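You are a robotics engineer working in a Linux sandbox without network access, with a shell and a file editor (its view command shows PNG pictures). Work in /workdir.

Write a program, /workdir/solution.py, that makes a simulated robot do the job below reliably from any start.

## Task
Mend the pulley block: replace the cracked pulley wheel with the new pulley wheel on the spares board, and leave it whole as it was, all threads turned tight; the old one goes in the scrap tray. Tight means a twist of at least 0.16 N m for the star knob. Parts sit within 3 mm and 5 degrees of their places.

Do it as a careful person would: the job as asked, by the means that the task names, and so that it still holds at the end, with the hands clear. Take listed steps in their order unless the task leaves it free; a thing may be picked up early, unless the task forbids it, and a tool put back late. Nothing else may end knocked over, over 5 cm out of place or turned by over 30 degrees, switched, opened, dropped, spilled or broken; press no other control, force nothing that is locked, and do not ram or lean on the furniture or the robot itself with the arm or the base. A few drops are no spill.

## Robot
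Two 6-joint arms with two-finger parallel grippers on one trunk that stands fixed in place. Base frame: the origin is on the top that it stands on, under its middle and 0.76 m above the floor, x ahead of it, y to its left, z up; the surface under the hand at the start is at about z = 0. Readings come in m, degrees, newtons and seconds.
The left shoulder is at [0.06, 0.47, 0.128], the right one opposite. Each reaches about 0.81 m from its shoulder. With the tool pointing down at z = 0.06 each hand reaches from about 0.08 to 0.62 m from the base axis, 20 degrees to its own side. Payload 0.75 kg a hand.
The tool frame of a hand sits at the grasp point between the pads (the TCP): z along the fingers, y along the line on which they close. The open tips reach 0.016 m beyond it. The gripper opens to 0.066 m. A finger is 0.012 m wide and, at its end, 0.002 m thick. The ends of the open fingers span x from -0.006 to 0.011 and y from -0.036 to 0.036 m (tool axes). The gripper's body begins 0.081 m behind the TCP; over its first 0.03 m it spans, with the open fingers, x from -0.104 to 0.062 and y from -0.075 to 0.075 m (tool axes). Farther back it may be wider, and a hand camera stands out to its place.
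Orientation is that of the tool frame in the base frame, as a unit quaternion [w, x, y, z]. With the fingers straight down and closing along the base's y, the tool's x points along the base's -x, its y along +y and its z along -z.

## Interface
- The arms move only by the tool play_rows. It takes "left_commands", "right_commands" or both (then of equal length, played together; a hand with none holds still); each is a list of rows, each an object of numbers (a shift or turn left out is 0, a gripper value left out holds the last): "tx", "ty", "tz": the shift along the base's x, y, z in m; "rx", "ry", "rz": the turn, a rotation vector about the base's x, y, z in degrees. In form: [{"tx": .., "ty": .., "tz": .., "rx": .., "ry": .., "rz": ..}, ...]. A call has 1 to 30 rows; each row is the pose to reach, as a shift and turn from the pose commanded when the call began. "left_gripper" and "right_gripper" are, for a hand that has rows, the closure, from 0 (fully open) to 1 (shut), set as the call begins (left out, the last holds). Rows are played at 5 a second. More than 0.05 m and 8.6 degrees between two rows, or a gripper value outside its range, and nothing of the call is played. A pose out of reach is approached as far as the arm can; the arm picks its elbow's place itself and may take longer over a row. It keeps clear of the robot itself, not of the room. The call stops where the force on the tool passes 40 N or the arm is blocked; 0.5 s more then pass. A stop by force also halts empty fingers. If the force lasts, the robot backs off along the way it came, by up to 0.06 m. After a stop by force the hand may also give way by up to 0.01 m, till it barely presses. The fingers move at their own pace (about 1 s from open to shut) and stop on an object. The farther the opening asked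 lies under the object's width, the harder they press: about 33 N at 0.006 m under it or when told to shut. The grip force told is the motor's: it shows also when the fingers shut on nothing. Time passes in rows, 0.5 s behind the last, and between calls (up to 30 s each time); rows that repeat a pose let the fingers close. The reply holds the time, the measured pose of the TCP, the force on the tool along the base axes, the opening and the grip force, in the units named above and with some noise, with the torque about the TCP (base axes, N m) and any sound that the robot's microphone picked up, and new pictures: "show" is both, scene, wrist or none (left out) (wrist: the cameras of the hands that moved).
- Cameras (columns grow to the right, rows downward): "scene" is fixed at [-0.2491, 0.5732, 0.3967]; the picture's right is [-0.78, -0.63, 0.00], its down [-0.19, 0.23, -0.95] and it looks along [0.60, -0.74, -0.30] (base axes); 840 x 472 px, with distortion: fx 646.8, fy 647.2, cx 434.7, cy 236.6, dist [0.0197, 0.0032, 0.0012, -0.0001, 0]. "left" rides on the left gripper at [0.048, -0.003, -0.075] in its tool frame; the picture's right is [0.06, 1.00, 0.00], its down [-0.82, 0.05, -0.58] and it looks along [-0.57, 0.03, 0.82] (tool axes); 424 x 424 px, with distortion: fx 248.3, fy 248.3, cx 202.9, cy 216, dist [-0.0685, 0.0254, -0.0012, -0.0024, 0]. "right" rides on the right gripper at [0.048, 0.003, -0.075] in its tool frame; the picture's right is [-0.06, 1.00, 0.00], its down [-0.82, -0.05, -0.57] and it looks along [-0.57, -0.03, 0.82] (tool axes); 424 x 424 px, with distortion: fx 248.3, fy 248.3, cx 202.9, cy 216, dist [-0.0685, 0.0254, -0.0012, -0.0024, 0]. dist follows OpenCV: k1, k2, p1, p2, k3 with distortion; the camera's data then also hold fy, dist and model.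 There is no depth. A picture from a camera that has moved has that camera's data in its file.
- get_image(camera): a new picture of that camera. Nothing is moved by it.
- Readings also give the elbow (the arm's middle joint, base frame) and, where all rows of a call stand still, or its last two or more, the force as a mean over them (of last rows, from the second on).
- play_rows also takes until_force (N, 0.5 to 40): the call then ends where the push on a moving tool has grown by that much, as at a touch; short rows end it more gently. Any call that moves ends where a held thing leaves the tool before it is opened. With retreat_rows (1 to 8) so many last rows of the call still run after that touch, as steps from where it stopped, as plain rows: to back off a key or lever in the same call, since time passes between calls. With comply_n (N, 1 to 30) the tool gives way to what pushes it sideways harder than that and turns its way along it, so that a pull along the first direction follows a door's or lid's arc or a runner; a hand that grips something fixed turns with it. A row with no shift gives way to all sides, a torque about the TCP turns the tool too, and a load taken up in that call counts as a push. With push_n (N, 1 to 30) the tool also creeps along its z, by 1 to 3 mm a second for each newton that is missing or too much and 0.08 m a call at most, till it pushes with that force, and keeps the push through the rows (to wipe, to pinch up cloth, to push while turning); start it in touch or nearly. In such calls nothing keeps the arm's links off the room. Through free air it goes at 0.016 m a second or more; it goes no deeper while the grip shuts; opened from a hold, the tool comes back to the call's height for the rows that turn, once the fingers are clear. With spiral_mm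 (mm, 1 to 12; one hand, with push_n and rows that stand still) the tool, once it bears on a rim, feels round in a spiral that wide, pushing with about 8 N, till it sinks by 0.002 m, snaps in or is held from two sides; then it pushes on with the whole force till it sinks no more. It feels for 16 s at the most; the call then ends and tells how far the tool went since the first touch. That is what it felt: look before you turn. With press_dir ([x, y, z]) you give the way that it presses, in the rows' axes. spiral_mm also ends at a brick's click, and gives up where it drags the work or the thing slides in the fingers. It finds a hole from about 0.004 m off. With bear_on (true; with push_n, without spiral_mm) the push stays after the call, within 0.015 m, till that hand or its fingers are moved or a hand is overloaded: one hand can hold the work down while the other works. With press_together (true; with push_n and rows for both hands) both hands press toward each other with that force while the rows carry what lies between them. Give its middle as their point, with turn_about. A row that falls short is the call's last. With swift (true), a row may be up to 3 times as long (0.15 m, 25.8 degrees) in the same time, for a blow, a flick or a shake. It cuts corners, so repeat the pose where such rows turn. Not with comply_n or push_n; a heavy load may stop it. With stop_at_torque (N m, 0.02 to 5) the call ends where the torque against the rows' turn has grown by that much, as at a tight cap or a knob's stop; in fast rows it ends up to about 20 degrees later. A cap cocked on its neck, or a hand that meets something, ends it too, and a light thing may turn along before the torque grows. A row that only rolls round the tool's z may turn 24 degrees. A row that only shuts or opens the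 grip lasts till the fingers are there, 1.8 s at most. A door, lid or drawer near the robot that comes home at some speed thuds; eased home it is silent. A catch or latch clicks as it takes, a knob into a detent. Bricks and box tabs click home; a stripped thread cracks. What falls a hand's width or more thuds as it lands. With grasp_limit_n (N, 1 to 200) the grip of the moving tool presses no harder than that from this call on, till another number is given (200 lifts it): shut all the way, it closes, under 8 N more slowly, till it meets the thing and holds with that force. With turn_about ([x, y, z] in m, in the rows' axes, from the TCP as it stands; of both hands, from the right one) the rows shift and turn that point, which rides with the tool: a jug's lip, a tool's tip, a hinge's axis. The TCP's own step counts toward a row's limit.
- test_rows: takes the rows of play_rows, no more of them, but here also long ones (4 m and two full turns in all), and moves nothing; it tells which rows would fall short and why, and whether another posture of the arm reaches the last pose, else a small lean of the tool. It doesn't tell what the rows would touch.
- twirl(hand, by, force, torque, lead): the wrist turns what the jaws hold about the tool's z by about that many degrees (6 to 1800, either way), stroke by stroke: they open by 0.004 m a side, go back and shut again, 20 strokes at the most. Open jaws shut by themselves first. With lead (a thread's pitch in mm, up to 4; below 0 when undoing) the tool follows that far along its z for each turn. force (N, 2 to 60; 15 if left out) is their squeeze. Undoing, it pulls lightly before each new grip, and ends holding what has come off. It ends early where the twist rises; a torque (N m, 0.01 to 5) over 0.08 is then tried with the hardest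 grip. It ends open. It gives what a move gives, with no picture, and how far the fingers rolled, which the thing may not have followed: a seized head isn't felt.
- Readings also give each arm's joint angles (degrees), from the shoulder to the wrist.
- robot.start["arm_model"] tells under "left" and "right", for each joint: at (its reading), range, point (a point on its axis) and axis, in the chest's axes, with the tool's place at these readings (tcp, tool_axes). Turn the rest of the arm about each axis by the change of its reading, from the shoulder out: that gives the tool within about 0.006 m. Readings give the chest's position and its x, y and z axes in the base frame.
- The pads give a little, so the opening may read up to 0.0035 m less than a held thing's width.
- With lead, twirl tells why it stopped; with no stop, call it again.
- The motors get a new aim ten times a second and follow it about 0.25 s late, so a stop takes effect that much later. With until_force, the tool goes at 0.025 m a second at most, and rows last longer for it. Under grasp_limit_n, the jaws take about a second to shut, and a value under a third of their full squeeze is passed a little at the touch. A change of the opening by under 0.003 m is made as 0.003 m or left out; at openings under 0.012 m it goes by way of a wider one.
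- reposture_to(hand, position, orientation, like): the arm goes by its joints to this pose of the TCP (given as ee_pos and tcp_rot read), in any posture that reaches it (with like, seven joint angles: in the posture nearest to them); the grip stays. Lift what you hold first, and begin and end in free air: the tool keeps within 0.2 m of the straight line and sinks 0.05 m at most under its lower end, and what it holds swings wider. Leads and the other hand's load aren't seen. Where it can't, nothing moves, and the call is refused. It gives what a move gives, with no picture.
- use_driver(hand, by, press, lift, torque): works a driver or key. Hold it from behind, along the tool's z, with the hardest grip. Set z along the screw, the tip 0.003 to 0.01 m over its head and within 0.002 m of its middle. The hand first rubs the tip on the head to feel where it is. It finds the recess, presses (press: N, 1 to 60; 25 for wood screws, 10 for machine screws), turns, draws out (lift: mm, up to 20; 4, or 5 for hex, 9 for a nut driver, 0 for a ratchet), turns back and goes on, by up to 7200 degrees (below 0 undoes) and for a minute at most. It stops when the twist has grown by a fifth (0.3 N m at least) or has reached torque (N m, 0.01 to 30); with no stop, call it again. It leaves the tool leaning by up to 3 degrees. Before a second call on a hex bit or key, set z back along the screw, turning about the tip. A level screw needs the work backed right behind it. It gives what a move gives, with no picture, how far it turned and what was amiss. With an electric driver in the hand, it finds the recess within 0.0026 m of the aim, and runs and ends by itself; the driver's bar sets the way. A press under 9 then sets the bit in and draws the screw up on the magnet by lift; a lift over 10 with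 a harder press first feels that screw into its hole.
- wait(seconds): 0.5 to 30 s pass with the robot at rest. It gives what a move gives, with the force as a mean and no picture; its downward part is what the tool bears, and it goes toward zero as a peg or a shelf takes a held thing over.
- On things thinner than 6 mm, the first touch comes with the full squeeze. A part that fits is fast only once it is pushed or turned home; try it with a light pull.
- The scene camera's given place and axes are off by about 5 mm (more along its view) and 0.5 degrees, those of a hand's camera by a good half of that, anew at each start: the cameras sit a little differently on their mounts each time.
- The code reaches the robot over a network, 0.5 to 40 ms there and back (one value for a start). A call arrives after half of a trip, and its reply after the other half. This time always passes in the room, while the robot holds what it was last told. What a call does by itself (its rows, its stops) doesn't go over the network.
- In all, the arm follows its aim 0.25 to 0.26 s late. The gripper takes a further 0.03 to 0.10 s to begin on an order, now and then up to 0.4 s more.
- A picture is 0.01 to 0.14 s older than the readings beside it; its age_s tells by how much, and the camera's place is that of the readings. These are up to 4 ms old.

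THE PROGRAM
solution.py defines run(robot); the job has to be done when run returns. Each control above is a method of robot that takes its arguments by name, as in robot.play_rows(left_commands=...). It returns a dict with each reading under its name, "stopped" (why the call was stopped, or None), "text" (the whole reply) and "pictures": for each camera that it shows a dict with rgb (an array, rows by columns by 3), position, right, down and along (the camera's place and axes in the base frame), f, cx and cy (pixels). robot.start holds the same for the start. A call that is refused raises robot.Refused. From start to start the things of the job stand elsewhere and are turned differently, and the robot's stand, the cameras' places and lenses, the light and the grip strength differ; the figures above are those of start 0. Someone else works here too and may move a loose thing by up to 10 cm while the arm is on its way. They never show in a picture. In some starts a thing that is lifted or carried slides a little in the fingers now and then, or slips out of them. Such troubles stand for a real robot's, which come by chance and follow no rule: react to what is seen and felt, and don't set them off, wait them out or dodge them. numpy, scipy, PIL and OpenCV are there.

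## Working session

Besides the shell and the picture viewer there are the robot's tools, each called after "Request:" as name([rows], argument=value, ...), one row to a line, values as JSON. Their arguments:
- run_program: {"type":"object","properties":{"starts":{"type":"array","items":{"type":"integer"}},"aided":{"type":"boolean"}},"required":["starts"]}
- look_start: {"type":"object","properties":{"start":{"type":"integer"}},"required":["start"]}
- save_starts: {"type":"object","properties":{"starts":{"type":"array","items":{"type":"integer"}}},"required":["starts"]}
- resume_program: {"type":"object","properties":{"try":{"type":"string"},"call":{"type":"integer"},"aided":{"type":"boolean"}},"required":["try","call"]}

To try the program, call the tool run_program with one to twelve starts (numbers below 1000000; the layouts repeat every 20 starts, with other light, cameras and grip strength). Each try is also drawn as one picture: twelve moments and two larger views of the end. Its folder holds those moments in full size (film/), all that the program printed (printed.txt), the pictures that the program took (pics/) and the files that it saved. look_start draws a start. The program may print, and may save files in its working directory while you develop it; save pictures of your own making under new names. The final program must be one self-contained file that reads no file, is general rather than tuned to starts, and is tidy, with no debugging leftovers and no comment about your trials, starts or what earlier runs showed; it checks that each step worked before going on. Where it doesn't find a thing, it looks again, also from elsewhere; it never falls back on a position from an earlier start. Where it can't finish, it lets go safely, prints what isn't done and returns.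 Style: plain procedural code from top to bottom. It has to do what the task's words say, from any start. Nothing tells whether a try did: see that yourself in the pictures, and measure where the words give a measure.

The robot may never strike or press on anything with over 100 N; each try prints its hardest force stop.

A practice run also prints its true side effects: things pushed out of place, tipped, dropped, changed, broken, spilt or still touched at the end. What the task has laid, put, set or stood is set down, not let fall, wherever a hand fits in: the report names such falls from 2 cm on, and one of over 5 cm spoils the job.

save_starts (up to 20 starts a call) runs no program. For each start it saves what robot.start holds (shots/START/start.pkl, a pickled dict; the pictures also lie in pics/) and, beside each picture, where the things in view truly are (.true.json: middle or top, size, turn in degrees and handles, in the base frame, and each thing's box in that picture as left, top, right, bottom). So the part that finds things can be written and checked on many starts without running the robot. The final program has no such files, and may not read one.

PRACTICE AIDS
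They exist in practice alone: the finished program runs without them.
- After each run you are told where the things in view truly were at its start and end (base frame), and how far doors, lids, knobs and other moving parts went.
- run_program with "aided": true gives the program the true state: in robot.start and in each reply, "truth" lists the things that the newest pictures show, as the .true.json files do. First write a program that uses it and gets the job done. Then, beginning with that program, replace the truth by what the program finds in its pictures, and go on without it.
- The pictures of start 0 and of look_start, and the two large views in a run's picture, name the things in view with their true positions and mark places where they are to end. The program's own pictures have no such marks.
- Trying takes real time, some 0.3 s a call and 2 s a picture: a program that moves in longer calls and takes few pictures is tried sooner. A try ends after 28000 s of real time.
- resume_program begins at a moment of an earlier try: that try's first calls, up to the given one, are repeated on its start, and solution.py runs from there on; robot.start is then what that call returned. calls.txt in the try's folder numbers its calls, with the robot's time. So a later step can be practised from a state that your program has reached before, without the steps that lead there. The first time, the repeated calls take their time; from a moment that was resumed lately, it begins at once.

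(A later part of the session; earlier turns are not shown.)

```bash
cd /workdir && python3 -c "
import cv2,numpy as np
a=cv2.imread('shots/4/pics/000_scene.png')[140:410,430:730]
b=cv2.imread('shots/2/pics/000_scene.png')[230:410,380:680]
c=cv2.imread('shots/0/pics/000_scene.png')[230:410,380:680]
a=cv2.resize(a,None,fx=3,fy=3,interpolation=cv2.INTER_CUBIC)
b=cv2.resize(b,None,fx=3,fy=3,interpolation=cv2.INTER_CUBIC)
c=cv2.resize(c,None,fx=3,fy=3,interpolation=cv2.INTER_CUBIC)
r=np.vstack([b,c]); l=np.zeros_like(r); l[:a.shape[0]]=a
cv2.imwrite('my/z.png',np.hstack([l,r]))
import json
for i in (8,13):
  for t in json.load(open(f'shots/{i}/pics/000_scene.true.json'))['things']:
    if 'spacer' in t['name'] or 'wash' in t['name']: print(t)
"; cat shots/0/pics/000_right.true.json | head -c 600
```

```text
{'name': 'brass spacer', 'centre': [0.25, -0.044, 0.046], 'size': [0.019, 0.019, 0.009], 'yaw': -134.0, 'tilt': 0, 'foot_top_z': [0.041, 0.05], 'box': [404, 293, 415, 296]}
{'name': 'nylon washer', 'centre': [0.25, -0.044, 0.062], 'size': [0.023, 0.023, 0.008], 'yaw': -134.0, 'tilt': 0, 'foot_top_z': [0.058, 0.066], 'box': [402, 281, 416, 288]}
{'name': 'brass spacer', 'centre': [0.181, -0.116, 0.046], 'size': [0.019, 0.019, 0.009], 'yaw': -134.0, 'tilt': 0, 'foot_top_z': [0.041, 0.05], 'box': [457, 290, 468, 293]}
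{'name': 'nylon washer', 'centre': [0.181, -0.116, 0.062], 'size': [0.023, 0.023, 0.008], 'yaw': -134.0, 'tilt': 0, 'foot_top_z': [0.058, 0.066], 'box': [456, 278, 469, 285]}
{'name': 'brass spacer', 'centre': [0.274, -0.07, 0.046], 'size': [0.019, 0.019, 0.009], 'yaw': -140.0, 'tilt': 0, 'foot_top_z': [0.041, 0.05], 'box': [427, 288, 437, 291]}
{'name': 'nylon washer', 'centre': [0.274, -0.07, 0.062], 'size': [0.023, 0.023, 0.008], 'yaw': -140.0, 'tilt': 0, 'foot_top_z': [0.058, 0.066], 'box': [426, 276, 439, 283]}
{'name': 'brass spacer', 'centre': [0.197, -0.134, 0.046], 'size': [0.019, 0.019, 0.009], 'yaw': -140.0, 'tilt': 0, 'foot_top_z': [0.041, 0.05], 'box': [479, 292, 489, 295]}
{'name': 'nylon washer', 'centre': [0.197, -0.134, 0.062], 'size': [0.023, 0.023, 0.008], 'yaw': -140.0, 'tilt': 0, 'foot_top_z': [0.058, 0.066], 'box': [479, 280, 491, 287]}
{"time_s": 0.0, "things": [{"name": "pulley bracket", "centre": [0.221, -0.063, 0.038], "size": [0.23, 0.09, 0.076], "yaw": -81.0, "tilt": 0, "foot_top_z": [0.0, 0.076], "box": [270, -11, 397, 17]}, {"name": "pulley wheel", "centre": [0.212, -0.014, 0.031], "size": [0.056, 0.056, 0.02], "yaw": -81.0, "tilt": 0, "foot_top_z": [0.021, 0.041]}, {"name": "nylon washer", "centre": [0.212, -0.014, 0.062], "size": [0.023, 0.023, 0.008], "yaw": -81.0, "tilt": 0, "foot_top_z": [0.058, 0.066]}, {"name": "pulley wheel", "centre": [0.275, -0.379, 0.019], "size": [0.056, 0.056, 0.02], "yaw": -87.0, "tilt":
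```

View /workdir/my/z.png

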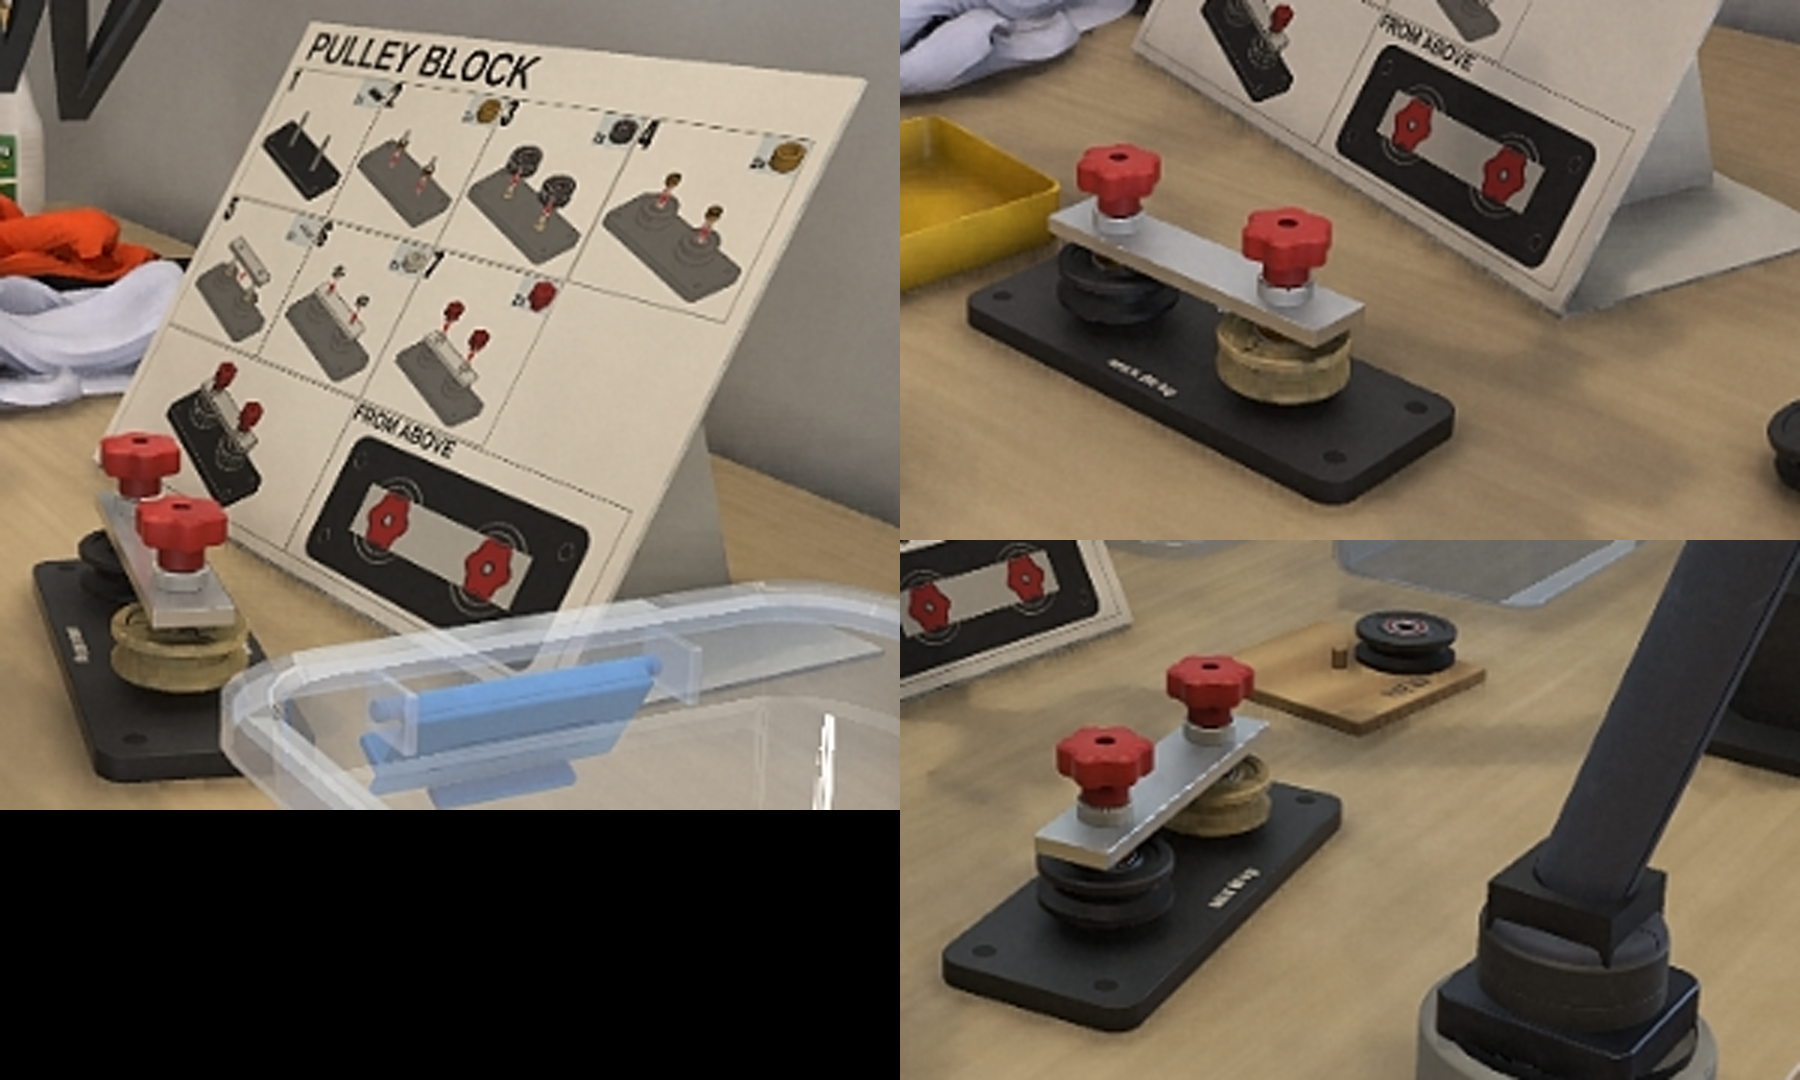

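```bash
cd /workdir && cat > solution.py <<'EOF'
import numpy as np, pickle, os, time
from scipy.spatial.transform import Rotation as Rot

def rot_of(q): return Rot.from_quat([q[1],q[2],q[3],q[0]]).as_matrix()
def down(psi):
    return Rot.from_euler('z',psi,degrees=True).as_matrix()@np.diag([-1.,1,-1])

def run(robot):
    print(os.getcwd(), os.listdir('.'))
    s=robot.start
    T={}
    for t in s['truth']['things'] if isinstance(s['truth'],dict) else s['truth']:
        T.setdefault(t['name'],[]).append(t)
    log=[]
    st={'r':s}
    cmd={h:[np.array(s[h+'_ee_pos']),rot_of(s[h+'_tcp_rot'])] for h in ('left','right')}
    def go(h,p,R,show='none',hold=2):
        p0,R0=cmd[h]
        d=np.array(p)-p0; w=Rot.from_matrix(R@R0.T).as_rotvec(degrees=True)
        n=int(max(2,np.ceil(np.linalg.norm(d)/0.025),np.ceil(np.linalg.norm(w)/8)))
        rows=[dict(zip(('tx','ty','tz','rx','ry','rz'),map(float,np.r_[d,w]*min(1,(k+1)/n)))) for k in range(n+hold)]
        t=time.time()
        r=robot.play_rows(**{h+'_commands':rows},show=show)
        cmd[h]=[np.array(p),R]
        e=Rot.from_matrix(rot_of(r[h+'_tcp_rot'])@R.T).as_rotvec(degrees=True)
        print(h,np.round(p,3),'err mm',np.round(1000*(np.array(r[h+'_ee_pos'])-p),1),'deg',np.round(e,2),r[h+'_ft_force'],r[h+'_moment'],r[h+'_joint angles'],r['stopped'],round(time.time()-t,1))
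        log.append(r); return r
    go('left',[0.3,0.35,0.25],down(0))
    b=T['pulley bracket'][0]; c=np.array(b['centre']); yaw=b['yaw']+180
    u=np.array([np.cos(np.radians(yaw)),np.sin(np.radians(yaw)),0])
    c[2]=0
    for psi,du,z in [(yaw,-0.08,0.25),(yaw,-0.03,0.16),(yaw,-0.05,0.125),(yaw,0.05,0.125),(yaw-45,0,0.14),(yaw-90,-0.05,0.125),(yaw-90,0.05,0.125),(yaw-135,0,0.14),(yaw-170,0,0.14),(yaw-90,0,0.14),(yaw,0,0.14),(yaw+60,0,0.14),(yaw,0,0.14)]:
        r=go('right',c+u*du+[0,0,z],down(psi),'wrist')
    print(r['text']); print(r.keys())
    w=[t for t in T['pulley wheel'] if t['centre'][2]<0.025][0]
    for z in (0.16,0.08):
        r=go('right',[w['centre'][0],w['centre'][1],z],down(30),'wrist')
    pickle.dump(log,open('log.pkl','wb'))
EOF
```

```text
(no output)
```

Request:
run_program(starts=[0], aided=true)

```text
start 0: the program ran to its end; ended at 38 s after 16 calls; force stops 0; side effects: none; picture: runs/002_start0/film.png
truly, at the start (base frame, m): pulley bracket middle [0.221, -0.063, 0.038], turned -81.0 degrees; pulley wheel middle [0.212, -0.014, 0.031], turned -81.0 degrees; nylon washer middle [0.212, -0.014, 0.062], turned -81.0 degrees; pulley wheel middle [0.275, -0.379, 0.019], turned -87.0 degrees; nylon washer middle [0.229, -0.113, 0.062], turned -81.0 degrees; cover plate middle [0.221, -0.063, 0.054], turned -81.0 degrees; star knob middle [0.212, -0.014, 0.079], turned -81.0 degrees; star knob middle [0.229, -0.113, 0.079], turned -81.0 degrees; cracked pulley wheel middle [0.229, -0.113, 0.031], turned -81.0 degrees; scrap top [0.291, 0.169, 0.004], turned -89.0 degrees; scrap tray middle [0.291, 0.169, 0.016], turned -89.0 degrees; spares board middle [0.297, -0.343, 0.011], turned -96.0 degrees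; pulley block leaflet middle [0.564, -0.145, 0.133], turned -96.0 degrees; table box left latch middle [0.337, -0.477, 0.119], turned to 148.0 degrees (shut 0.0, open 150.0); tee shirt middle [0.536, 0.41, 0.022], its own corners (two of the hem, then the upper outer ends) [[0.791, 0.296, 0.003], [0.791, 0.458, 0.009], [0.446, 0.505, 0.035], [0.435, 0.303, 0.046]], the middle of its top edge [0.315, 0.414, 0.008], 34% lying open
truly, at the end (base frame, m): pulley bracket middle [0.221, -0.063, 0.038], turned -81.0 degrees; pulley wheel middle [0.212, -0.014, 0.031], turned -81.0 degrees; nylon washer middle [0.212, -0.014, 0.062], turned -81.0 degrees; pulley wheel middle [0.275, -0.379, 0.019], turned -87.0 degrees; nylon washer middle [0.229, -0.113, 0.062], turned -81.0 degrees; cover plate middle [0.221, -0.063, 0.054], turned -81.0 degrees; star knob middle [0.212, -0.014, 0.079], turned -81.0 degrees; star knob middle [0.229, -0.113, 0.079], turned -81.0 degrees; cracked pulley wheel middle [0.229, -0.113, 0.031], turned -81.0 degrees; scrap top [0.291, 0.169, 0.004], turned -89.0 degrees; spares board middle [0.297, -0.343, 0.011], turned -96.0 degrees; table box left latch middle [0.337, -0.477, 0.119], turned to 148.0 degrees (shut 0.0, open 150.0); storage box middle [0.34, -0.65, 0.08], turned -89.0 degrees; scrap tray middle [0.291, 0.169, 0.016], turned -89.0 degrees; tee shirt middle [0.536, 0.41, 0.022], its own corners (two of the hem, then the upper outer ends) [[0.791, 0.296, 0.003], [0.791, 0.458, 0.009], [0.446, 0.505, 0.035], [0.435, 0.303, 0.046]], the middle of its top edge [0.315, 0.414, 0.008], 34% lying open; pulley block leaflet middle [0.564, -0.145, 0.133], turned -96.0 degrees
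truly, parts that move: table box left latch turns from 0 (shut) to 150 (open) degrees: 148 at the start, 148 to 148 on the way, 148 at the end
, 104.5] None 0.9
right [ 0.221 -0.063  0.14 ] err mm [-1.3 -1.5 -9.5] deg [-2.7  -0.04  0.22] [-0.9, -2.3, -5.8] [0.29, -0.17, 0.03] [69.0, 18.5, 0.0, 83.8, -1.0, 80.3, 139.9] None 1.1
right [ 0.221 -0.063  0.14 ] err mm [ -1.4  -0.6 -11.1] deg [-1.62  0.1   0.06] [2.9, 8.2, -1.6] [-0.16, -0.03, -0.05] [68.8, 18.1, 0.0, 84.7, -0.4, 78.9, 59.8] None 1.2
right [ 0.221 -0.063  0.14 ] err mm [ -1.7  -1.2 -10.2] deg [-1.26  1.53 -0.4 ] [0.3, 2.1, -4.0] [0.15, -0.13, -0.01] [68.1, 18.0, 0.0, 84.7, 0.9, 79.1, -30.8] None 1.4
right [ 0.221 -0.063  0.14 ] err mm [ 0.  -1.8 -4. ] deg [-1.71  1.48 -0.32] [-1.9, -6.5, -5.1] [0.32, -0.09, -0.07] [68.0, 18.0, 0.0, 83.5, 0.7, 80.6, -90.8] None 1.2
right [ 0.221 -0.063  0.14 ] err mm [-0.7 -0.4 -5.7] deg [-1.04  1.79  0.17] [3.5, 9.0, 2.3] [-0.31, 0.07, 0.03] [67.9, 17.9, 0.0, 83.9, 1.2, 79.8, -31.5] None 1.2
time_s: 33.2
left_ee_pos: [0.2998, 0.3481, 0.2551]
left_tcp_rot: [-0.004, -0.003, 1.0, -0.004]
left_ft_force: [1.9, -0.9, 0.5]
left_mean force: [1.99, -1.29, 0.42]
left_moment: [0.02, -0.03, 0.0]
left_finger_gap: 0.0661
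left_finger_force: 0.1
left_joint angles: [26.5, -16.7, 0.0, 102.4, 0.6, 94.6, 26.7]
left_elbow: [0.0341, 0.4829, 0.432]
right_ee_pos: [0.2203, -0.0634, 0.1343]
right_tcp_rot: [0.017, 0.761, -0.648, -0.006]
right_ft_force: [3.5, 9.0, 2.3]
right_mean force: [3.64, 9.97, 2.01]
right_moment: [-0.31, 0.07, 0.03]
right_finger_gap: 0.0661
right_finger_force: 0.2
right_joint angles: [67.9, 17.9, 0.0, 83.9, 1.2, 79.8, -31.5]
right_elbow: [0.1161, -0.3319, 0.3952]
right joints allow a turn about the tool's z of: [200.0, -140.0]
chest position: [-0.0001, 0.0002, 0.1279]
chest axes: [[1.0, 0.0, 0.0], [0.0, 1.0, 0.0], [0.0, 0.0, 1.0]]
dict_keys(['stopped', 'text', 'time_s', 'left_ee_pos', 'left_tcp_rot', 'left_ft_force', 'left_mean force', 'left_moment', 'left_finger_gap', 'left_finger_force', 'left_joint angles', 'left_elbow', 'right_ee_pos', 'right_tcp_rot', 'right_ft_force', 'right_mean force', 'right_moment', 'right_finger_gap', 'right_finger_force', 'right_joint angles', 'right_elbow', "right joints allow a turn about the tool's z of", 'chest position', 'chest axes', 'truth', 'pictures'])
right [ 0.275 -0.379  0.16 ] err mm [0.2 0.2 0.4] deg [0.58 0.51 0.16] [7.3, 4.1, 0.6] [0.15, -0.26, 0.0] [22.3, -22.0, 0.0, 125.2, 0.8, 77.2, -8.1] None 1.4
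right [ 0.275 -0.379  0.08 ] err mm [-1.8 -0.6  6.7] deg [ 0.78 -0.26 -0.09] [-1.1, -0.1, 5.2] [-0.13, 0.29, 0.0] [22.3, -17.3, 0.0, 136.3, 0.8, 60.4, -8.1] None 1.0
```

```bash
cd /workdir && ls runs/002_start0 runs/002_start0/pics && head -c 2500 runs/002_start0/printed.txt; cat runs/002_start0/calls.txt | head -5; python3 -c "
import cv2,numpy as np,glob
f=sorted(glob.glob('runs/002_start0/pics/*right.png'))
ims=[cv2.imread(x) for x in f][-15:]
ims.append(np.zeros_like(ims[0]))
cv2.imwrite('my/z.png',np.vstack([np.hstack(ims[i:i+4]) for i in (0,4,8,12)]))
"
```

```text
runs/002_start0:
calls.txt
film
film.png
log.pkl
pics
printed.txt
solution.py

runs/002_start0/pics:
000_left.json
000_left.png
000_right.json
000_right.png
000_scene.json
000_scene.png
002_right.json
002_right.png
004_right.json
004_right.png
005_right.json
005_right.png
006_right.json
006_right.png
007_right.json
007_right.png
009_right.json
009_right.png
010_right.json
010_right.png
011_right.json
011_right.png
013_right.json
013_right.png
014_right.json
014_right.png
016_right.json
016_right.png
017_right.json
017_right.png
019_right.json
019_right.png
020_right.json
020_right.png
022_right.json
022_right.png
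/workdir/runs/002_start0 ['.link', 'solution.py', 'printed.txt', 'pics']
left [0.3  0.35 0.25] err mm [ 1.7 -3.3  5. ] deg [-0.46  0.34  0.23] [7.7, -5.3, 3.7] [0.0, -0.24, 0.03] [26.6, -16.3, 0.0, 102.1, 0.6, 94.4, 26.8] None 0.9
right [ 0.234 -0.142  0.25 ] err mm [ 1.8 -0.1 -5.3] deg [-0.94  1.55 -0.56] [-1.4, -1.4, -5.7] [0.2, -0.21, -0.06] [61.4, 3.6, 0.0, 82.5, 0.9, 95.6, -37.1] None 1.4
right [ 0.226 -0.093  0.16 ] err mm [ 1.4 -2.7  6.1] deg [ 0.5   0.93 -0.08] [0.8, -0.1, 3.8] [-0.29, 0.07, 0.04] [65.5, 10.6, 0.0, 88.2, 0.9, 81.1, -33.6] None 1.0
right [ 0.229 -0.112  0.125] err mm [-0.6 -1.4 -5.1] deg [-0.93  1.55 -0.24] [3.6, 9.6, 2.8] [-0.31, 0.1, 0.01] [64.3, 10.6, 0.0, 97.3, 0.9, 73.6, -34.9] None 0.7
right [ 0.213 -0.014  0.125] err mm [ 1.1 -2.4  1.4] deg [ 0.09  0.98 -0.08] [-4.3, -13.7, -3.9] [0.28, -0.13, 0.04] [70.8, 25.7, 0.0, 73.1, 0.9, 81.5, -28.3] None 0.7
right [ 0.221 -0.063  0.14 ] err mm [ -0.8   1.3 -10.9] deg [-1.44  1.07  0.26] [4.6, 13.9, 1.6] [-0.26, 0.18, 0.03] [68.3, 18.5, 0.0, 84.0, 0.6, 79.3, 14.0] None 0.9
right [ 0.229 -0.112  0.125] err mm [-1.9 -0.4 -8. ] deg [-1.52  0.34  0.4 ] [5.6, 11.4, 0.7] [-0.3, 0.17, 0.02] [65.1, 10.8, 0.0, 97.6, -0.3, 73.1, 55.8] None 1.0
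right [ 0.213 -0.014  0.125] err mm [ 0.6 -1.9  0.3] deg [-0.08 -0.47  0.06] [-2.9, -14.0, -3.5] [0.31, -0.04, 0.05] [71.5, 25.6, 0.0, 73.6, -0.4, 80.7, 62.5] None 0.8
right [ 0.221 -0.063  0.14 ] err mm [ -1.5   0.3 -11.2] deg [-2.35 -0.2   0.72] [5.5, 14.8, 0.6] [-0.28, 0.2, 0.04] [69.1, 18.6, 0.0, 83.9, -1.0, 79.6, 104.5] None 0.9
right [ 0.221 -0.063  0.14 ] err mm [-1.3 -1.5 -9.5] deg [-2.7  -0.04  0.22] [-0.9, -2.3, -5.8] [0.29, -0.17, 0.03] [69.0, 18.5, 0.0, 83.8, -1.0, 80.3, 139.9] None 1.1
right [ 0.221 -0.063  0.14 ] err mm [ -1.4  -0.6 -11.1] deg [-1.62  0.1   0.06] [2.9, 8.2, -1.6] [-0.16, -0.03, -0.05] [68.8, 18.1, 0.0, 84.7, -0.4, 78.9, 59.8] None 1.2
right [ 0.221 -0.063  0.14 ] err mm [ -1.7  -1.2 -10.2] deg [-1.26  1.53 -0.4 ] [0.3, 2.1, -4.0] [0.15, -0.13, -0.01] [68.1, 18.0, 0.0, 84.7, 0.9, 79.1, -30.8] None 1.4
right [ 0.221 -0.063  0.14 ] err mm [ 0.  -1.8 -4. ] deg [-1.71  1.48 -0.32] [-1.9, -6.5, -5.1] [0.32, -0.09, -0.07] [68.0, 18.0, 0.0, 83.5, 0.7, 80.6, -90.8] None 1.2
right [ 0.221 -0.063  0.14 ] err mm [-0.7 -0.4 -5.7] deg [-1.04  1.79  0.17] [3.5, 9.0, 2.3] [-0.31, 0.07, 0.03] [67.9, 17.9, 0.0, 83.9, 1.2, 79.8, -31.5] None 1.2
time_s: 33.2
left_ee_pos: [0.2998, 0.3481, 0.2551]
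left_tcp_rot: [-0.004, -0.003, 1.0, -0.004]
left_f1 3.2 s play_rows
2 6.7 s play_rows
3 8.6 s play_rows
4 9.9 s play_rows
5 11.6 s play_rows
```

View /workdir/my/z.png

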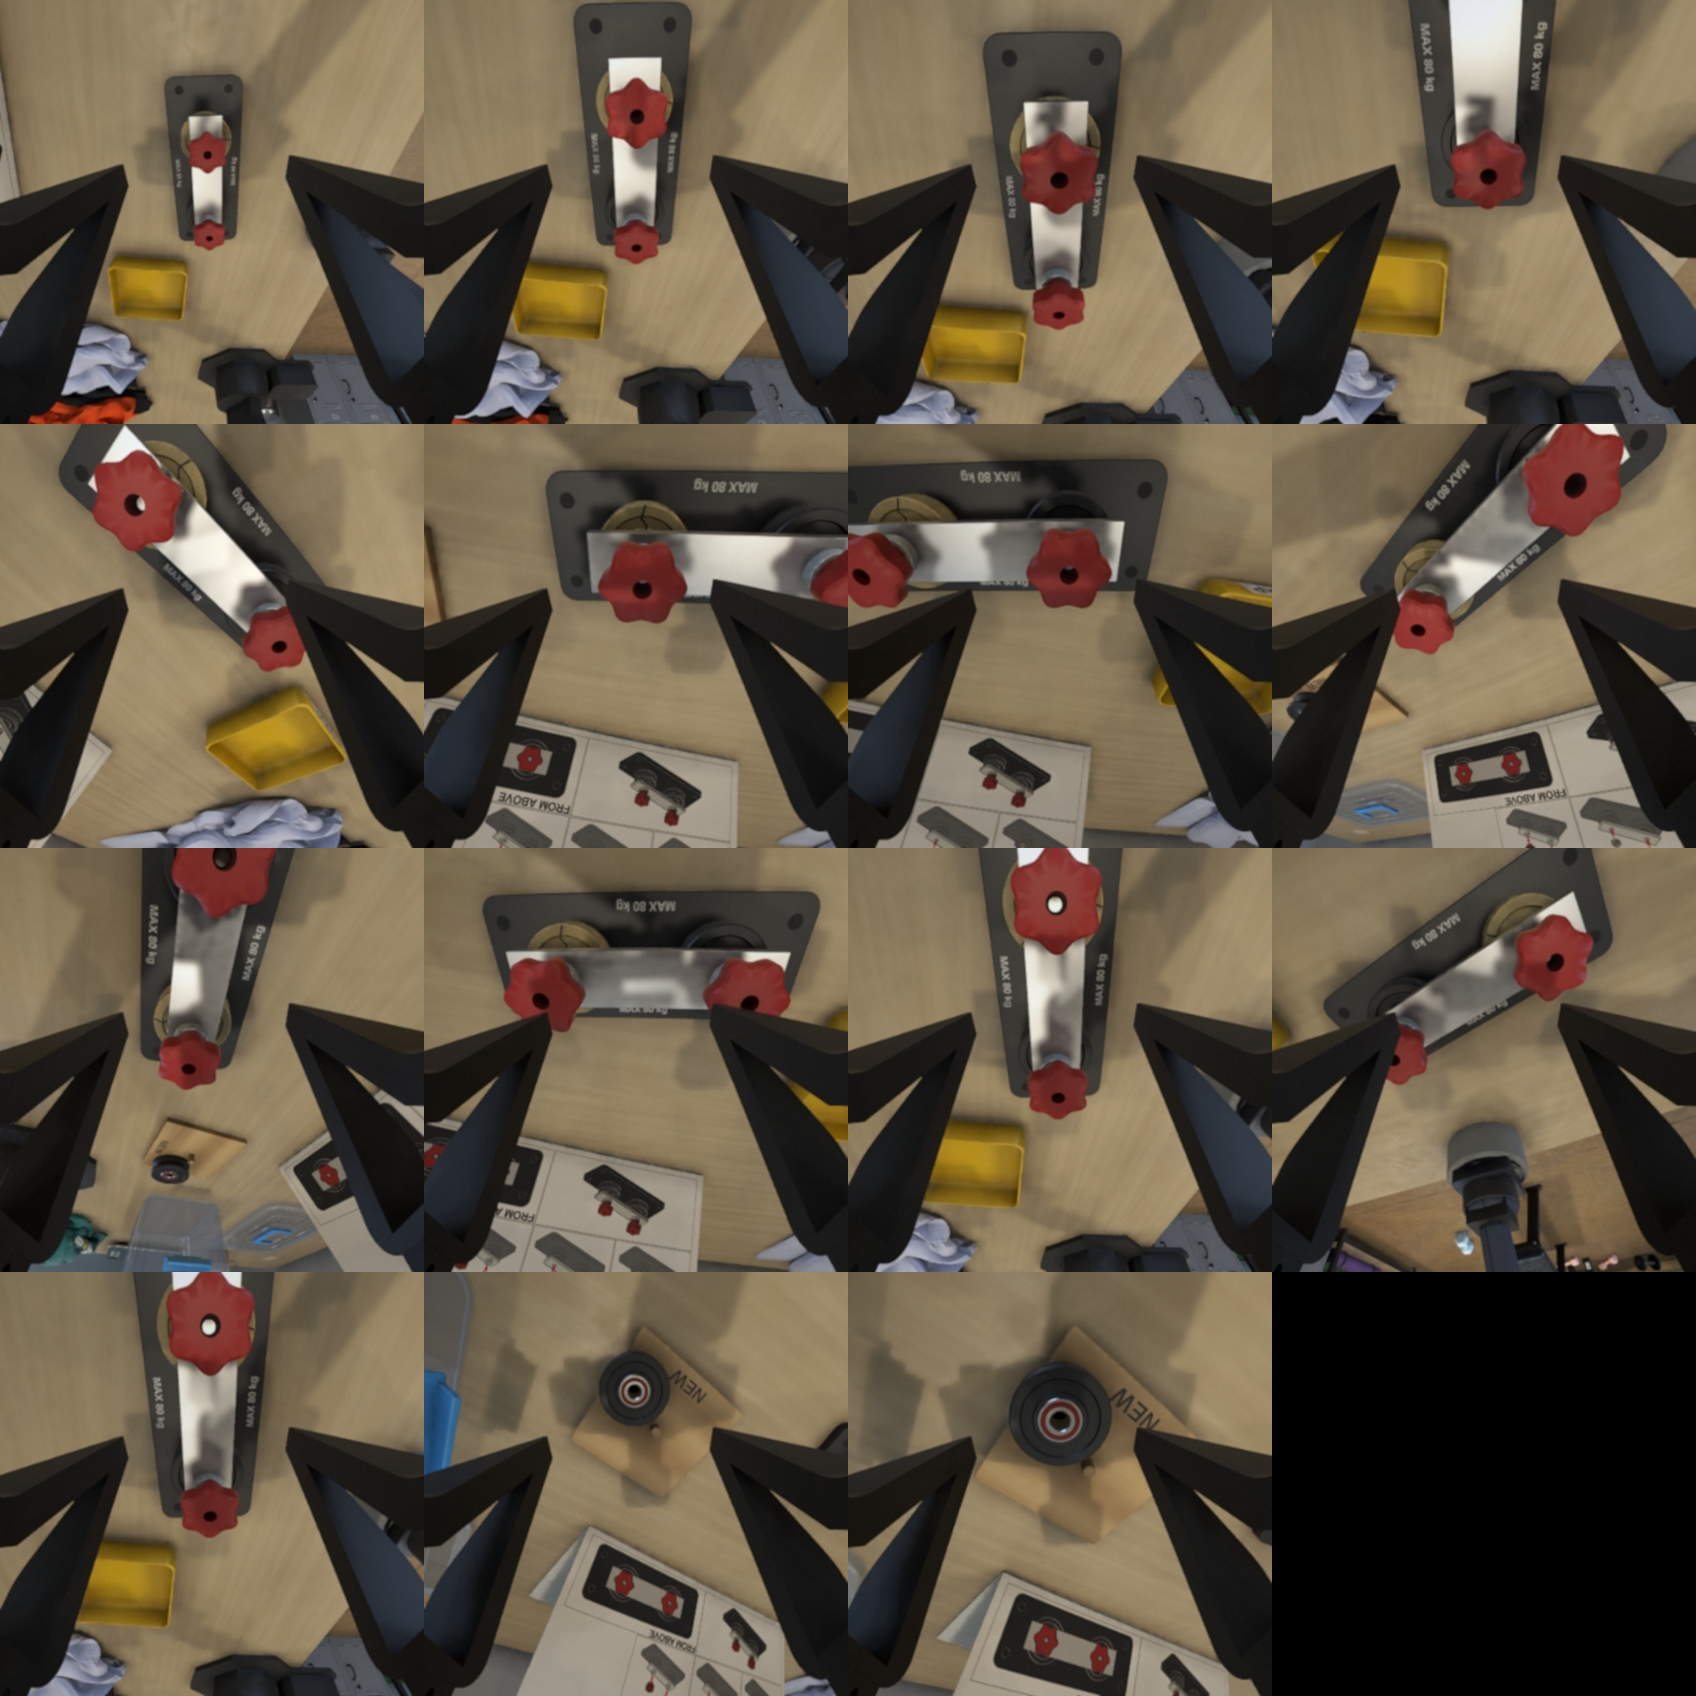

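```bash
cd /workdir && python3 -c "
import cv2,numpy as np,glob
g=lambda n:cv2.imread(f'runs/002_start0/pics/{n:03d}_right.png')
z=lambda a:cv2.resize(a,None,fx=3,fy=3,interpolation=cv2.INTER_CUBIC)
a=z(g(5)[20:240,110:330]); b=z(g(22)[60:280,110:330])
cv2.imwrite('my/z.png',np.hstack([a,b]))
import json
for i in (1,7,10,11,12,14,18):
  for c in ('scene','right','left'):
    print(i,c,[(t['name'],t.get('centre',t.get('top'))) for t in json.load(open(f'shots/{i}/pics/000_{c}.true.json'))['things'] if 'scrap' in t['name']])
" | grep -v '\[\]'; cat runs/002_start0/pics/005_right.json
```

```text
1 scene [('scrap', [0.265, 0.069, 0.004])]
1 right [('scrap', [0.265, 0.069, 0.004])]
1 left [('scrap', [0.265, 0.069, 0.004])]
10 scene [('scrap', [0.318, 0.128, 0.004])]
10 right [('scrap', [0.318, 0.128, 0.004])]
10 left [('scrap', [0.318, 0.128, 0.004])]
11 scene [('scrap', [0.255, 0.085, 0.004])]
11 right [('scrap', [0.255, 0.085, 0.004])]
11 left [('scrap', [0.255, 0.085, 0.004])]
12 scene [('scrap', [0.207, 0.116, 0.004])]
12 right [('scrap', [0.207, 0.116, 0.004])]
12 left [('scrap', [0.207, 0.116, 0.004])]
14 scene [('scrap', [0.243, 0.148, 0.004])]
14 right [('scrap', [0.243, 0.148, 0.004])]
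14 left [('scrap', [0.243, 0.148, 0.004])]
18 scene [('scrap', [0.269, -0.03, 0.004])]
18 right [('scrap', [0.269, -0.03, 0.004])]
18 left [('scrap', [0.269, -0.03, 0.004])]
{"position": [0.2349, -0.1609, 0.1965], "right": [-0.9953, -0.0934, 0.0269], "down": [-0.062, 0.8242, 0.5628], "along": [-0.0747, 0.5584, -0.8262], "f": 248.3, "cx": 202.9, "cy": 216.0, "fy": 248.3, "dist": [-0.0685, 0.0254, -0.0012, -0.0024, 0], "model": "radial", "age_s": 0.064}
```

View /workdir/my/z.png

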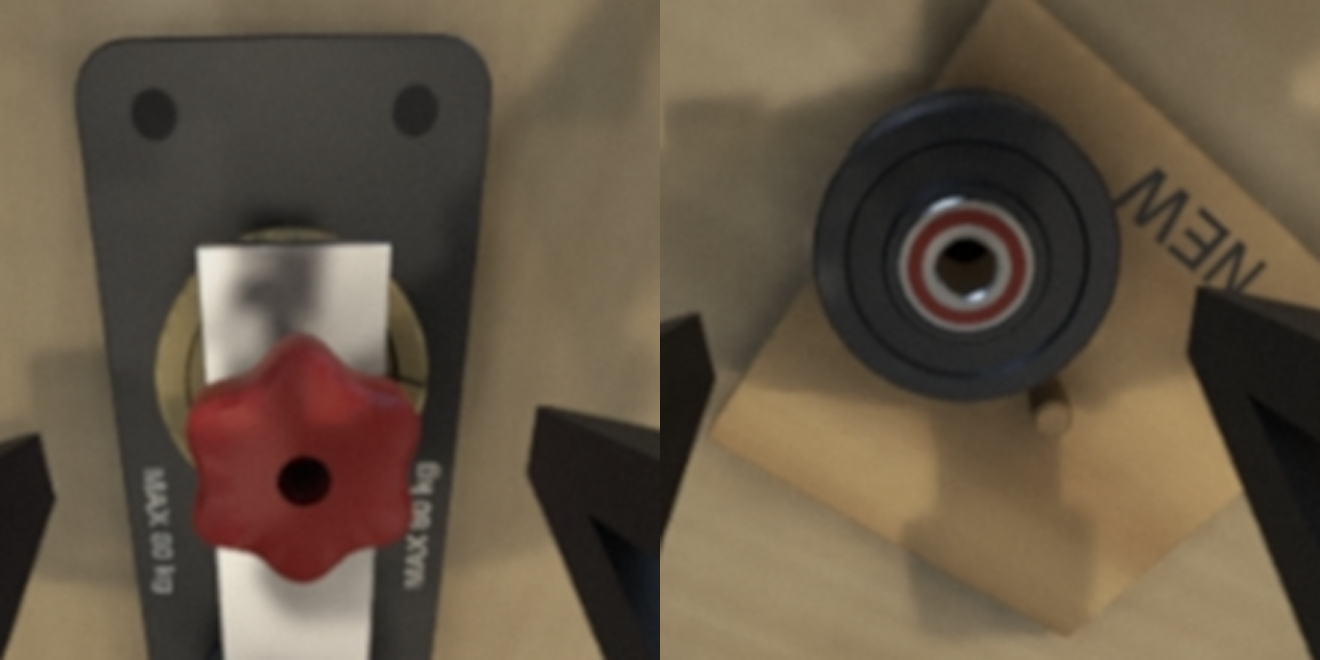

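```bash
cd /workdir && cat > my/v0.py <<'EOF'
import numpy as np, cv2, pickle
from scipy.spatial.transform import Rotation as Rot
from scipy.optimize import least_squares
def rot_of(q): return Rot.from_quat([q[1],q[2],q[3],q[0]]).as_matrix()
def pose(R=np.eye(3),p=(0,0,0)):
    T=np.eye(4);T[:3,:3]=R;T[:3,3]=p;return T
def rz(a): return Rot.from_euler('z',a,degrees=True).as_matrix()
def campose(pic):
    R=np.c_[pic['right'],pic['down'],pic['along']]; return pose(Rot.from_matrix(R).as_matrix(),pic['position'])
def proj(pic,Pc):
    z=np.maximum(Pc[...,2],1e-3);x=Pc[...,0]/z;y=Pc[...,1]/z
    k1,k2,p1,p2,k3=pic['dist'];r=np.minimum(x*x+y*y,4);g=1+r*(k1+r*(k2+r*k3))
    return np.stack([pic['f']*(x*g+2*p1*x*y+p2*(r+2*x*x))+pic['cx'],pic['fy']*(y*g+p1*(r+2*y*y)+2*p2*x*y)+pic['cy']],-1)
def ap(T,P): return P@T[:3,:3].T+T[:3,3]
def tw(x): return pose(Rot.from_rotvec(x[3:6]).as_matrix(),x[:3])
G=dict(L=0.115,W=0.045,rc=0.012,h=0.012,hx=0.1,hy=0.03,hr=0.005)
def base_model(g,eye):
    L,W,rc,h=g['L'],g['W'],g['rc'],g['h'];P=[];N=[]
    for s in (1,-1):
        for x in np.linspace(-1,1,50): P.append([x*(L-rc),s*W]);N.append([0,s])
        for y in np.linspace(-1,1,20): P.append([s*L,y*(W-rc)]);N.append([s,0])
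        for t in (1,-1):
            for a in np.radians([15,30,45,60,75]):
                n=np.array([s*np.cos(a),t*np.sin(a)]);P.append(np.array([s*(L-rc),t*(W-rc)])+rc*n);N.append(n)
    P=np.array(P);N=np.array(N,float)
    z=np.where(((eye[:2]-P)*N).sum(1)>0,0,h)
    P=np.c_[P,z];kind=np.zeros(len(P))
    a=np.linspace(0,2*np.pi,12,endpoint=False);n=np.c_[np.cos(a),np.sin(a)]
    for s in (1,-1):
        for t in (1,-1):
            P=np.r_[P,np.c_[n*g['hr']+[s*g['hx'],t*g['hy']],np.full(12,h)]];N=np.r_[N,n];kind=np.r_[kind,np.ones(12)]
    N=np.c_[N,0*N[:,0]]
    return P,N,kind
def normals(pic,T,P,N):
    uv=proj(pic,ap(T,P));t=proj(pic,ap(T,P+1e-4*np.cross([0,0,1],N)))-uv;o=proj(pic,ap(T,P+1e-4*N))-uv
    n=np.c_[t[:,1],-t[:,0]];n/=np.linalg.norm(n,axis=1)[:,None];n*=np.sign((n*o).sum(1))[:,None]
    return uv,n
def samp(im,uv): return cv2.remap(im,uv[...,0].astype('f4'),uv[...,1].astype('f4'),cv2.INTER_LINEAR,borderMode=cv2.BORDER_REPLICATE)
def occl(pic,T):
    m=np.zeros(pic['rgb'].shape[:2],'u1')
    a=np.linspace(0,2*np.pi,24)
    def cyl(x,r,z0,z1): return np.r_[np.c_[x+r*np.cos(a),r*np.sin(a),0*a+z0],np.c_[x+r*np.cos(a),r*np.sin(a),0*a+z1]]
    sh=[cyl(x,.029,.02,.042) for x in (-.05,.05)]+[cyl(x,.021,.06,.093) for x in (-.05,.05)]+[np.array([[x,y,z] for x in (-.081,.081) for y in (-.018,.018) for z in (.05,.058)])]
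    for s in sh: cv2.fillConvexPoly(m,cv2.convexHull(np.clip(proj(pic,ap(T,s)),-2000,2000).astype('i4')),1)
    cv2.fillPoly(m,[np.array([[0,205],[126,162],[131,190],[50,424],[0,424]]),np.array([[424,195],[287,152],[283,180],[370,424],[424,424]])],1)
    m[:2]=m[-2:]=1;m[:,:2]=m[:,-2:]=1
    return cv2.dilate(m,np.ones((5,5)))
def fit(pic,T,g=G,coarse=True):
    im=cv2.GaussianBlur(pic['rgb'][...,0].astype('f4'),(0,0),0.7)
    if coarse:
        gb=cv2.GaussianBlur(im,(0,0),2);gx=cv2.Sobel(gb,-1,1,0)/8;gy=cv2.Sobel(gb,-1,0,1)/8
        P,N,k=base_model(g,np.linalg.inv(T)[:3,3]);best=(-1e9,)
        uv,n=normals(pic,T,P,N);ok=samp(occl(pic,T),uv[None])[0]==0
        for a in np.arange(-8,8.1,.5):
            for b in np.arange(-8,8.1,.5):
              for c in (-4,-2,0,2,4):
                T2=tw(np.r_[0,0,0,np.radians([a,b,c])])@T;uv=proj(pic,ap(T2,P))[None]
                s=np.clip(samp(gx,uv)[0]*n[:,0]+samp(gy,uv)[0]*n[:,1],-5,5)[ok].sum()
                if s>best[0]:best=(s,T2)
        T=best[1]
    for rng in (10,6,4,2.5,2):
        P,N,k=base_model(g,np.linalg.inv(T)[:3,3]);uv,n=normals(pic,T,P,N)
        ok=samp(occl(pic,T),uv[None])[0]==0
        s=np.arange(-rng-1,rng+1.01,.25);pr=samp(im,uv[:,None]+s[None,:,None]*n[:,None])
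        d=pr[:,6:]-pr[:,:-6];s=s[3:-3];j=np.clip(d.argmax(1),1,len(s)-2);i=np.arange(len(P))
        ok&=(d[i,j]>np.where(k==0,8,3))&(d.argmax(1)==j)
        e=s[j]+.25*.5*(d[i,j-1]-d[i,j+1])/np.minimum(d[i,j-1]-2*d[i,j]+d[i,j+1],-1e-6)
        tg=uv+e[:,None]*n
        f=lambda x:((proj(pic,ap(T@tw(x),P[ok]))-tg[ok])*n[ok]).sum(1)
        r=least_squares(f,np.zeros(6),loss='cauchy',f_scale=rng/8,x_scale=[.001]*3+[.01]*3)
        T=T@tw(r.x)
    return T,dict(ok=ok,tg=tg,n=n,res=r.fun,cov=np.linalg.inv(r.jac.T@r.jac)*0.2**2)
EOF
cat > my/a1.py <<'EOF'
import sys;sys.path.insert(0,'my')
from v0 import *
np.set_printoptions(precision=2,suppress=True,linewidth=200)
log=pickle.load(open('runs/002_start0/log.pkl','rb'))[1:14]
B=pose(rz(99),[.2207,-.0633,0]);ims=[];D=[]
for r in log:
    pic=r['pictures']['right'];C=campose(pic);H=pose(rot_of(r['right_tcp_rot']),r['right_ee_pos'])
    T,d=fit(pic,np.linalg.inv(C)@B);D.append((pic,T,d))
    Ht=B@np.linalg.inv(T)@np.linalg.inv(C)@H
    print(d['ok'].sum(),np.median(abs(d['res'])).round(2),'dp',1000*(Ht[:3,3]-H[:3,3]),'dr',Rot.from_matrix(Ht[:3,:3]@H[:3,:3].T).as_rotvec(degrees=True),'sd',np.degrees(np.sqrt(np.diag(d['cov'])[3:])),r['right_joint angles'])
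    im=pic['rgb'][...,::-1].copy()
    for p in d['tg'][d['ok']]: cv2.circle(im,tuple(np.round(p).astype(int)),1,(0,255,0),-1)
    ims.append(im)
cv2.imwrite('my/z.png',np.vstack([np.hstack(ims[i:i+3]) for i in (0,3)]))
keys=['rc','h','hx','hy','hr','W']
def f(x):
    g=dict(G);g.update(zip(keys,x[:len(keys)]));o=[]
    for i,(pic,T,d) in enumerate(D):
        P,N,k=base_model(g,np.linalg.inv(T)[:3,3]);ok=d['ok']
        o.append(((proj(pic,ap(T@tw(x[len(keys)+6*i:][:6]),P[ok]))-d['tg'][ok])*d['n'][ok]).sum(1))
    return np.concatenate(o)
r=least_squares(f,np.r_[[G[k] for k in keys],np.zeros(6*len(D))],loss='cauchy',f_scale=.3,x_scale=.001)
print(dict(zip(keys,(r.x*1000).round(2))),np.median(abs(r.fun)))
EOF
python3 my/a1.py
```

```text
171 0.13 dp [ 4.18 -1.93  1.61] dr [-1.87 -0.68  2.24] sd [0.38 0.14 0.03] [61.4, 3.6, 0.0, 82.5, 0.9, 95.6, -37.1]
134 0.12 dp [ 4.31 -1.94  1.27] dr [-1.91 -0.98  2.58] sd [0.29 0.09 0.02] [65.5, 10.6, 0.0, 88.2, 0.9, 81.1, -33.6]
152 0.12 dp [ 4.7  -0.93  1.37] dr [-2.1  -0.56  2.79] sd [0.22 0.06 0.02] [64.3, 10.6, 0.0, 97.3, 0.9, 73.6, -34.9]
81 0.07 dp [ 4.92 -0.74  1.06] dr [-1.99 -1.2   2.6 ] sd [0.24 0.14 0.03] [70.8, 25.7, 0.0, 73.1, 0.9, 81.5, -28.3]
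78 0.1 dp [ 5.28 -1.67  1.08] dr [-2.13 -1.17  2.58] sd [0.58 0.14 0.04] [68.3, 18.5, 0.0, 84.0, 0.6, 79.3, 14.0]
91 0.1 dp [ 5.94 -2.46  1.73] dr [-2.43 -0.34  2.71] sd [0.28 0.2  0.02] [65.1, 10.8, 0.0, 97.6, -0.3, 73.1, 55.8]
102 0.12 dp [ 4.7  -3.34  1.14] dr [-2.01 -1.56  2.46] sd [0.34 0.12 0.02] [71.5, 25.6, 0.0, 73.6, -0.4, 80.7, 62.5]
78 0.11 dp [ 4.36 -3.61  1.6 ] dr [-2.12 -1.01  2.56] sd [0.26 0.14 0.03] [69.1, 18.6, 0.0, 83.9, -1.0, 79.6, 104.5]
86 0.07 dp [ 2.85 -3.06  1.79] dr [-2.23 -1.12  2.59] sd [0.41 0.12 0.03] [69.0, 18.5, 0.0, 83.8, -1.0, 80.3, 139.9]
114 0.12 dp [ 5.48 -3.18  1.23] dr [-2.04 -0.8   2.56] sd [0.11 0.22 0.02] [68.8, 18.1, 0.0, 84.7, -0.4, 78.9, 59.8]
97 0.09 dp [ 4.75 -1.45  1.1 ] dr [-1.87 -1.05  2.67] sd [0.32 0.1  0.02] [68.1, 18.0, 0.0, 84.7, 0.9, 79.1, -30.8]
107 0.11 dp [ 4.56 -0.49  1.26] dr [-2.12 -0.29  2.63] sd [0.22 0.15 0.03] [68.0, 18.0, 0.0, 83.5, 0.7, 80.6, -90.8]
97 0.09 dp [ 5.67 -0.91  1.26] dr [-2.04 -0.55  2.67] sd [0.36 0.1  0.02] [67.9, 17.9, 0.0, 83.9, 1.2, 79.8, -31.5]
{'rc': np.float64(12.65), 'h': np.float64(13.86), 'hx': np.float64(101.29), 'hy': np.float64(28.08), 'hr': np.float64(4.51), 'W': np.float64(44.9)} 0.09610636484455405
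```

```bash
cd /workdir && sed -i 's/^G=dict.*/G=dict(L=0.115,W=0.045,rc=0.0126,h=0.014,hx=0.1012,hy=0.028,hr=0.0045)/' my/v0.py && cat >> my/v0.py <<'EOF'
ACT=[0,1,3,4,5,6]
def model(s,h='right'):
    m=s['arm_model'][h]
    ax=np.array(m['axis'])[ACT];ax/=np.linalg.norm(ax,axis=1)[:,None]
    return dict(at=np.array(m['at'])[ACT],pt=np.array(m['point'])[ACT]+[0,0,.128],ax=ax,T=pose(Rot.from_matrix(np.array(m['tool_axes']).T).as_matrix(),np.array(m['tcp'])+[0,0,.128]))
def fk(m,q,jac=False):
    T=np.eye(4);A=[];P=[]
    for a,p,d in zip(m['ax'],m['pt'],np.radians(q-m['at'])):
        A.append(T[:3,:3]@a);P.append(ap(T,p));R=cv2.Rodrigues(a*d)[0];T=T@pose(R,p-R@p)
    T=T@m['T']
    if jac:
        A=np.array(A);return T,np.r_[np.cross(A,T[:3,3]-np.array(P)).T,A.T]
    return T
def diff(A,B): return np.r_[A[:3,3]-B[:3,3],Rot.from_matrix(A[:3,:3]@B[:3,:3].T).as_rotvec()]
def ik(m,T,q):
    q=np.array(q,float)
    for i in range(60):
        F,J=fk(m,q,True);e=diff(T,F);d=np.linalg.solve(J.T@J+1e-7*np.eye(6),J.T@e)
        q+=np.degrees(d)*min(1,.3/(abs(d).max()+1e-12))
        if abs(d).max()<1e-7:break
    return q
def hand(r,h='right'): return pose(rot_of(r[h+'_tcp_rot']),r[h+'_ee_pos'])
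def joints(m,r,h='right'): return ik(m,hand(r,h),np.array(r[h+'_joint angles'])[ACT])
def down(psi): return rz(psi)@np.diag([-1.,1,-1])
EOF
cat > solution.py <<'EOF'
import sys;sys.path.insert(0,'/workdir/my')
from v0 import *
def run(robot):
    s=robot.start;m=model(s)
    T={}
    for t in s['truth']['things'] if isinstance(s['truth'],dict) else s['truth']:
        T.setdefault(t['name'],[]).append(t)
    log=[];S=dict(q=joints(m,s))
    robot.play_rows(left_commands=[dict(ty=0.04*k*(0.4-s['left_ee_pos'][1])/0.32,tz=0.003*k) for k in range(1,9)])
    def goq(q,show='none',hold=2,tag='',**kw):
        T0=fk(m,S['q']);e=diff(fk(m,q),T0)
        n=int(max(1,np.ceil(np.linalg.norm(e[:3])/0.02),np.ceil(np.degrees(np.linalg.norm(e[3:]))/7)))
        rows=[dict(zip(('tx','ty','tz','rx','ry','rz'),map(float,np.r_[e[:3],np.degrees(e[3:])]*min(1,(k+1)/n)))) for k in range(min(30,n+hold))]
        r=robot.play_rows(right_commands=rows,show=show,**kw);S['q']=q.copy()
        r.pop('truth',None);r['cmd']=q.copy();r['tag']=tag;log.append(r);return r
    def go(p,R,**kw): return goq(ik(m,pose(R,p),S['q']),**kw)
    b=T['pulley bracket'][0]; c=np.array(b['centre']); yaw=b['yaw']+180
    u=rz(yaw)[:,0];v=rz(yaw)[:,1];c[2]=0
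    go(c-u*.05+[0,0,.2],down(yaw))
    go(c-u*.05+[0,0,.135],down(yaw),show='wrist')
    q0=S['q'].copy();dq=np.array([1,1,-1,1.5,1.5,1.5])
    for k in list(range(1,9))+list(range(7,-9,-1))+list(range(-7,9)):
        goq(q0+dq*k*.2,show='wrist' if k%2==0 else 'none',tag='ramp')
    for k in range(3):
        r=robot.wait(seconds=3);r['cmd']=S['q'].copy();r['tag']='wait';log.append(r)
    for z in (.2,.19,.18,.17,.16,.15,.14,.13,.14,.15,.16):
        go(c-u*.05+[0,0,z],down(yaw),show='wrist',tag='z')
    rng=np.random.default_rng(0)
    for i in range(30):
        psi=yaw+rng.uniform(-130,60);R=Rot.from_rotvec(rng.normal(size=3)*[.1,.1,0]).as_matrix()@down(psi)
        z=rng.uniform(.14,.24)
        go(c+u*rng.uniform(-.07,.07)+v*rng.uniform(-.04,.04)-rz(psi)[:,0]*(z-.13)*.4+[0,0,z],R,show='wrist',tag='rand')
    go(c-u*.15+[0,0,.15],down(yaw))
    for g in (0,.15,.3,.45,.6,.75,.9,1,0):
        goq(S['q'],hold=4,show='wrist',right_gripper=g,tag='grip')
    pickle.dump((s,log),open('log.pkl','wb'))
EOF
```

```text
(no output)
```

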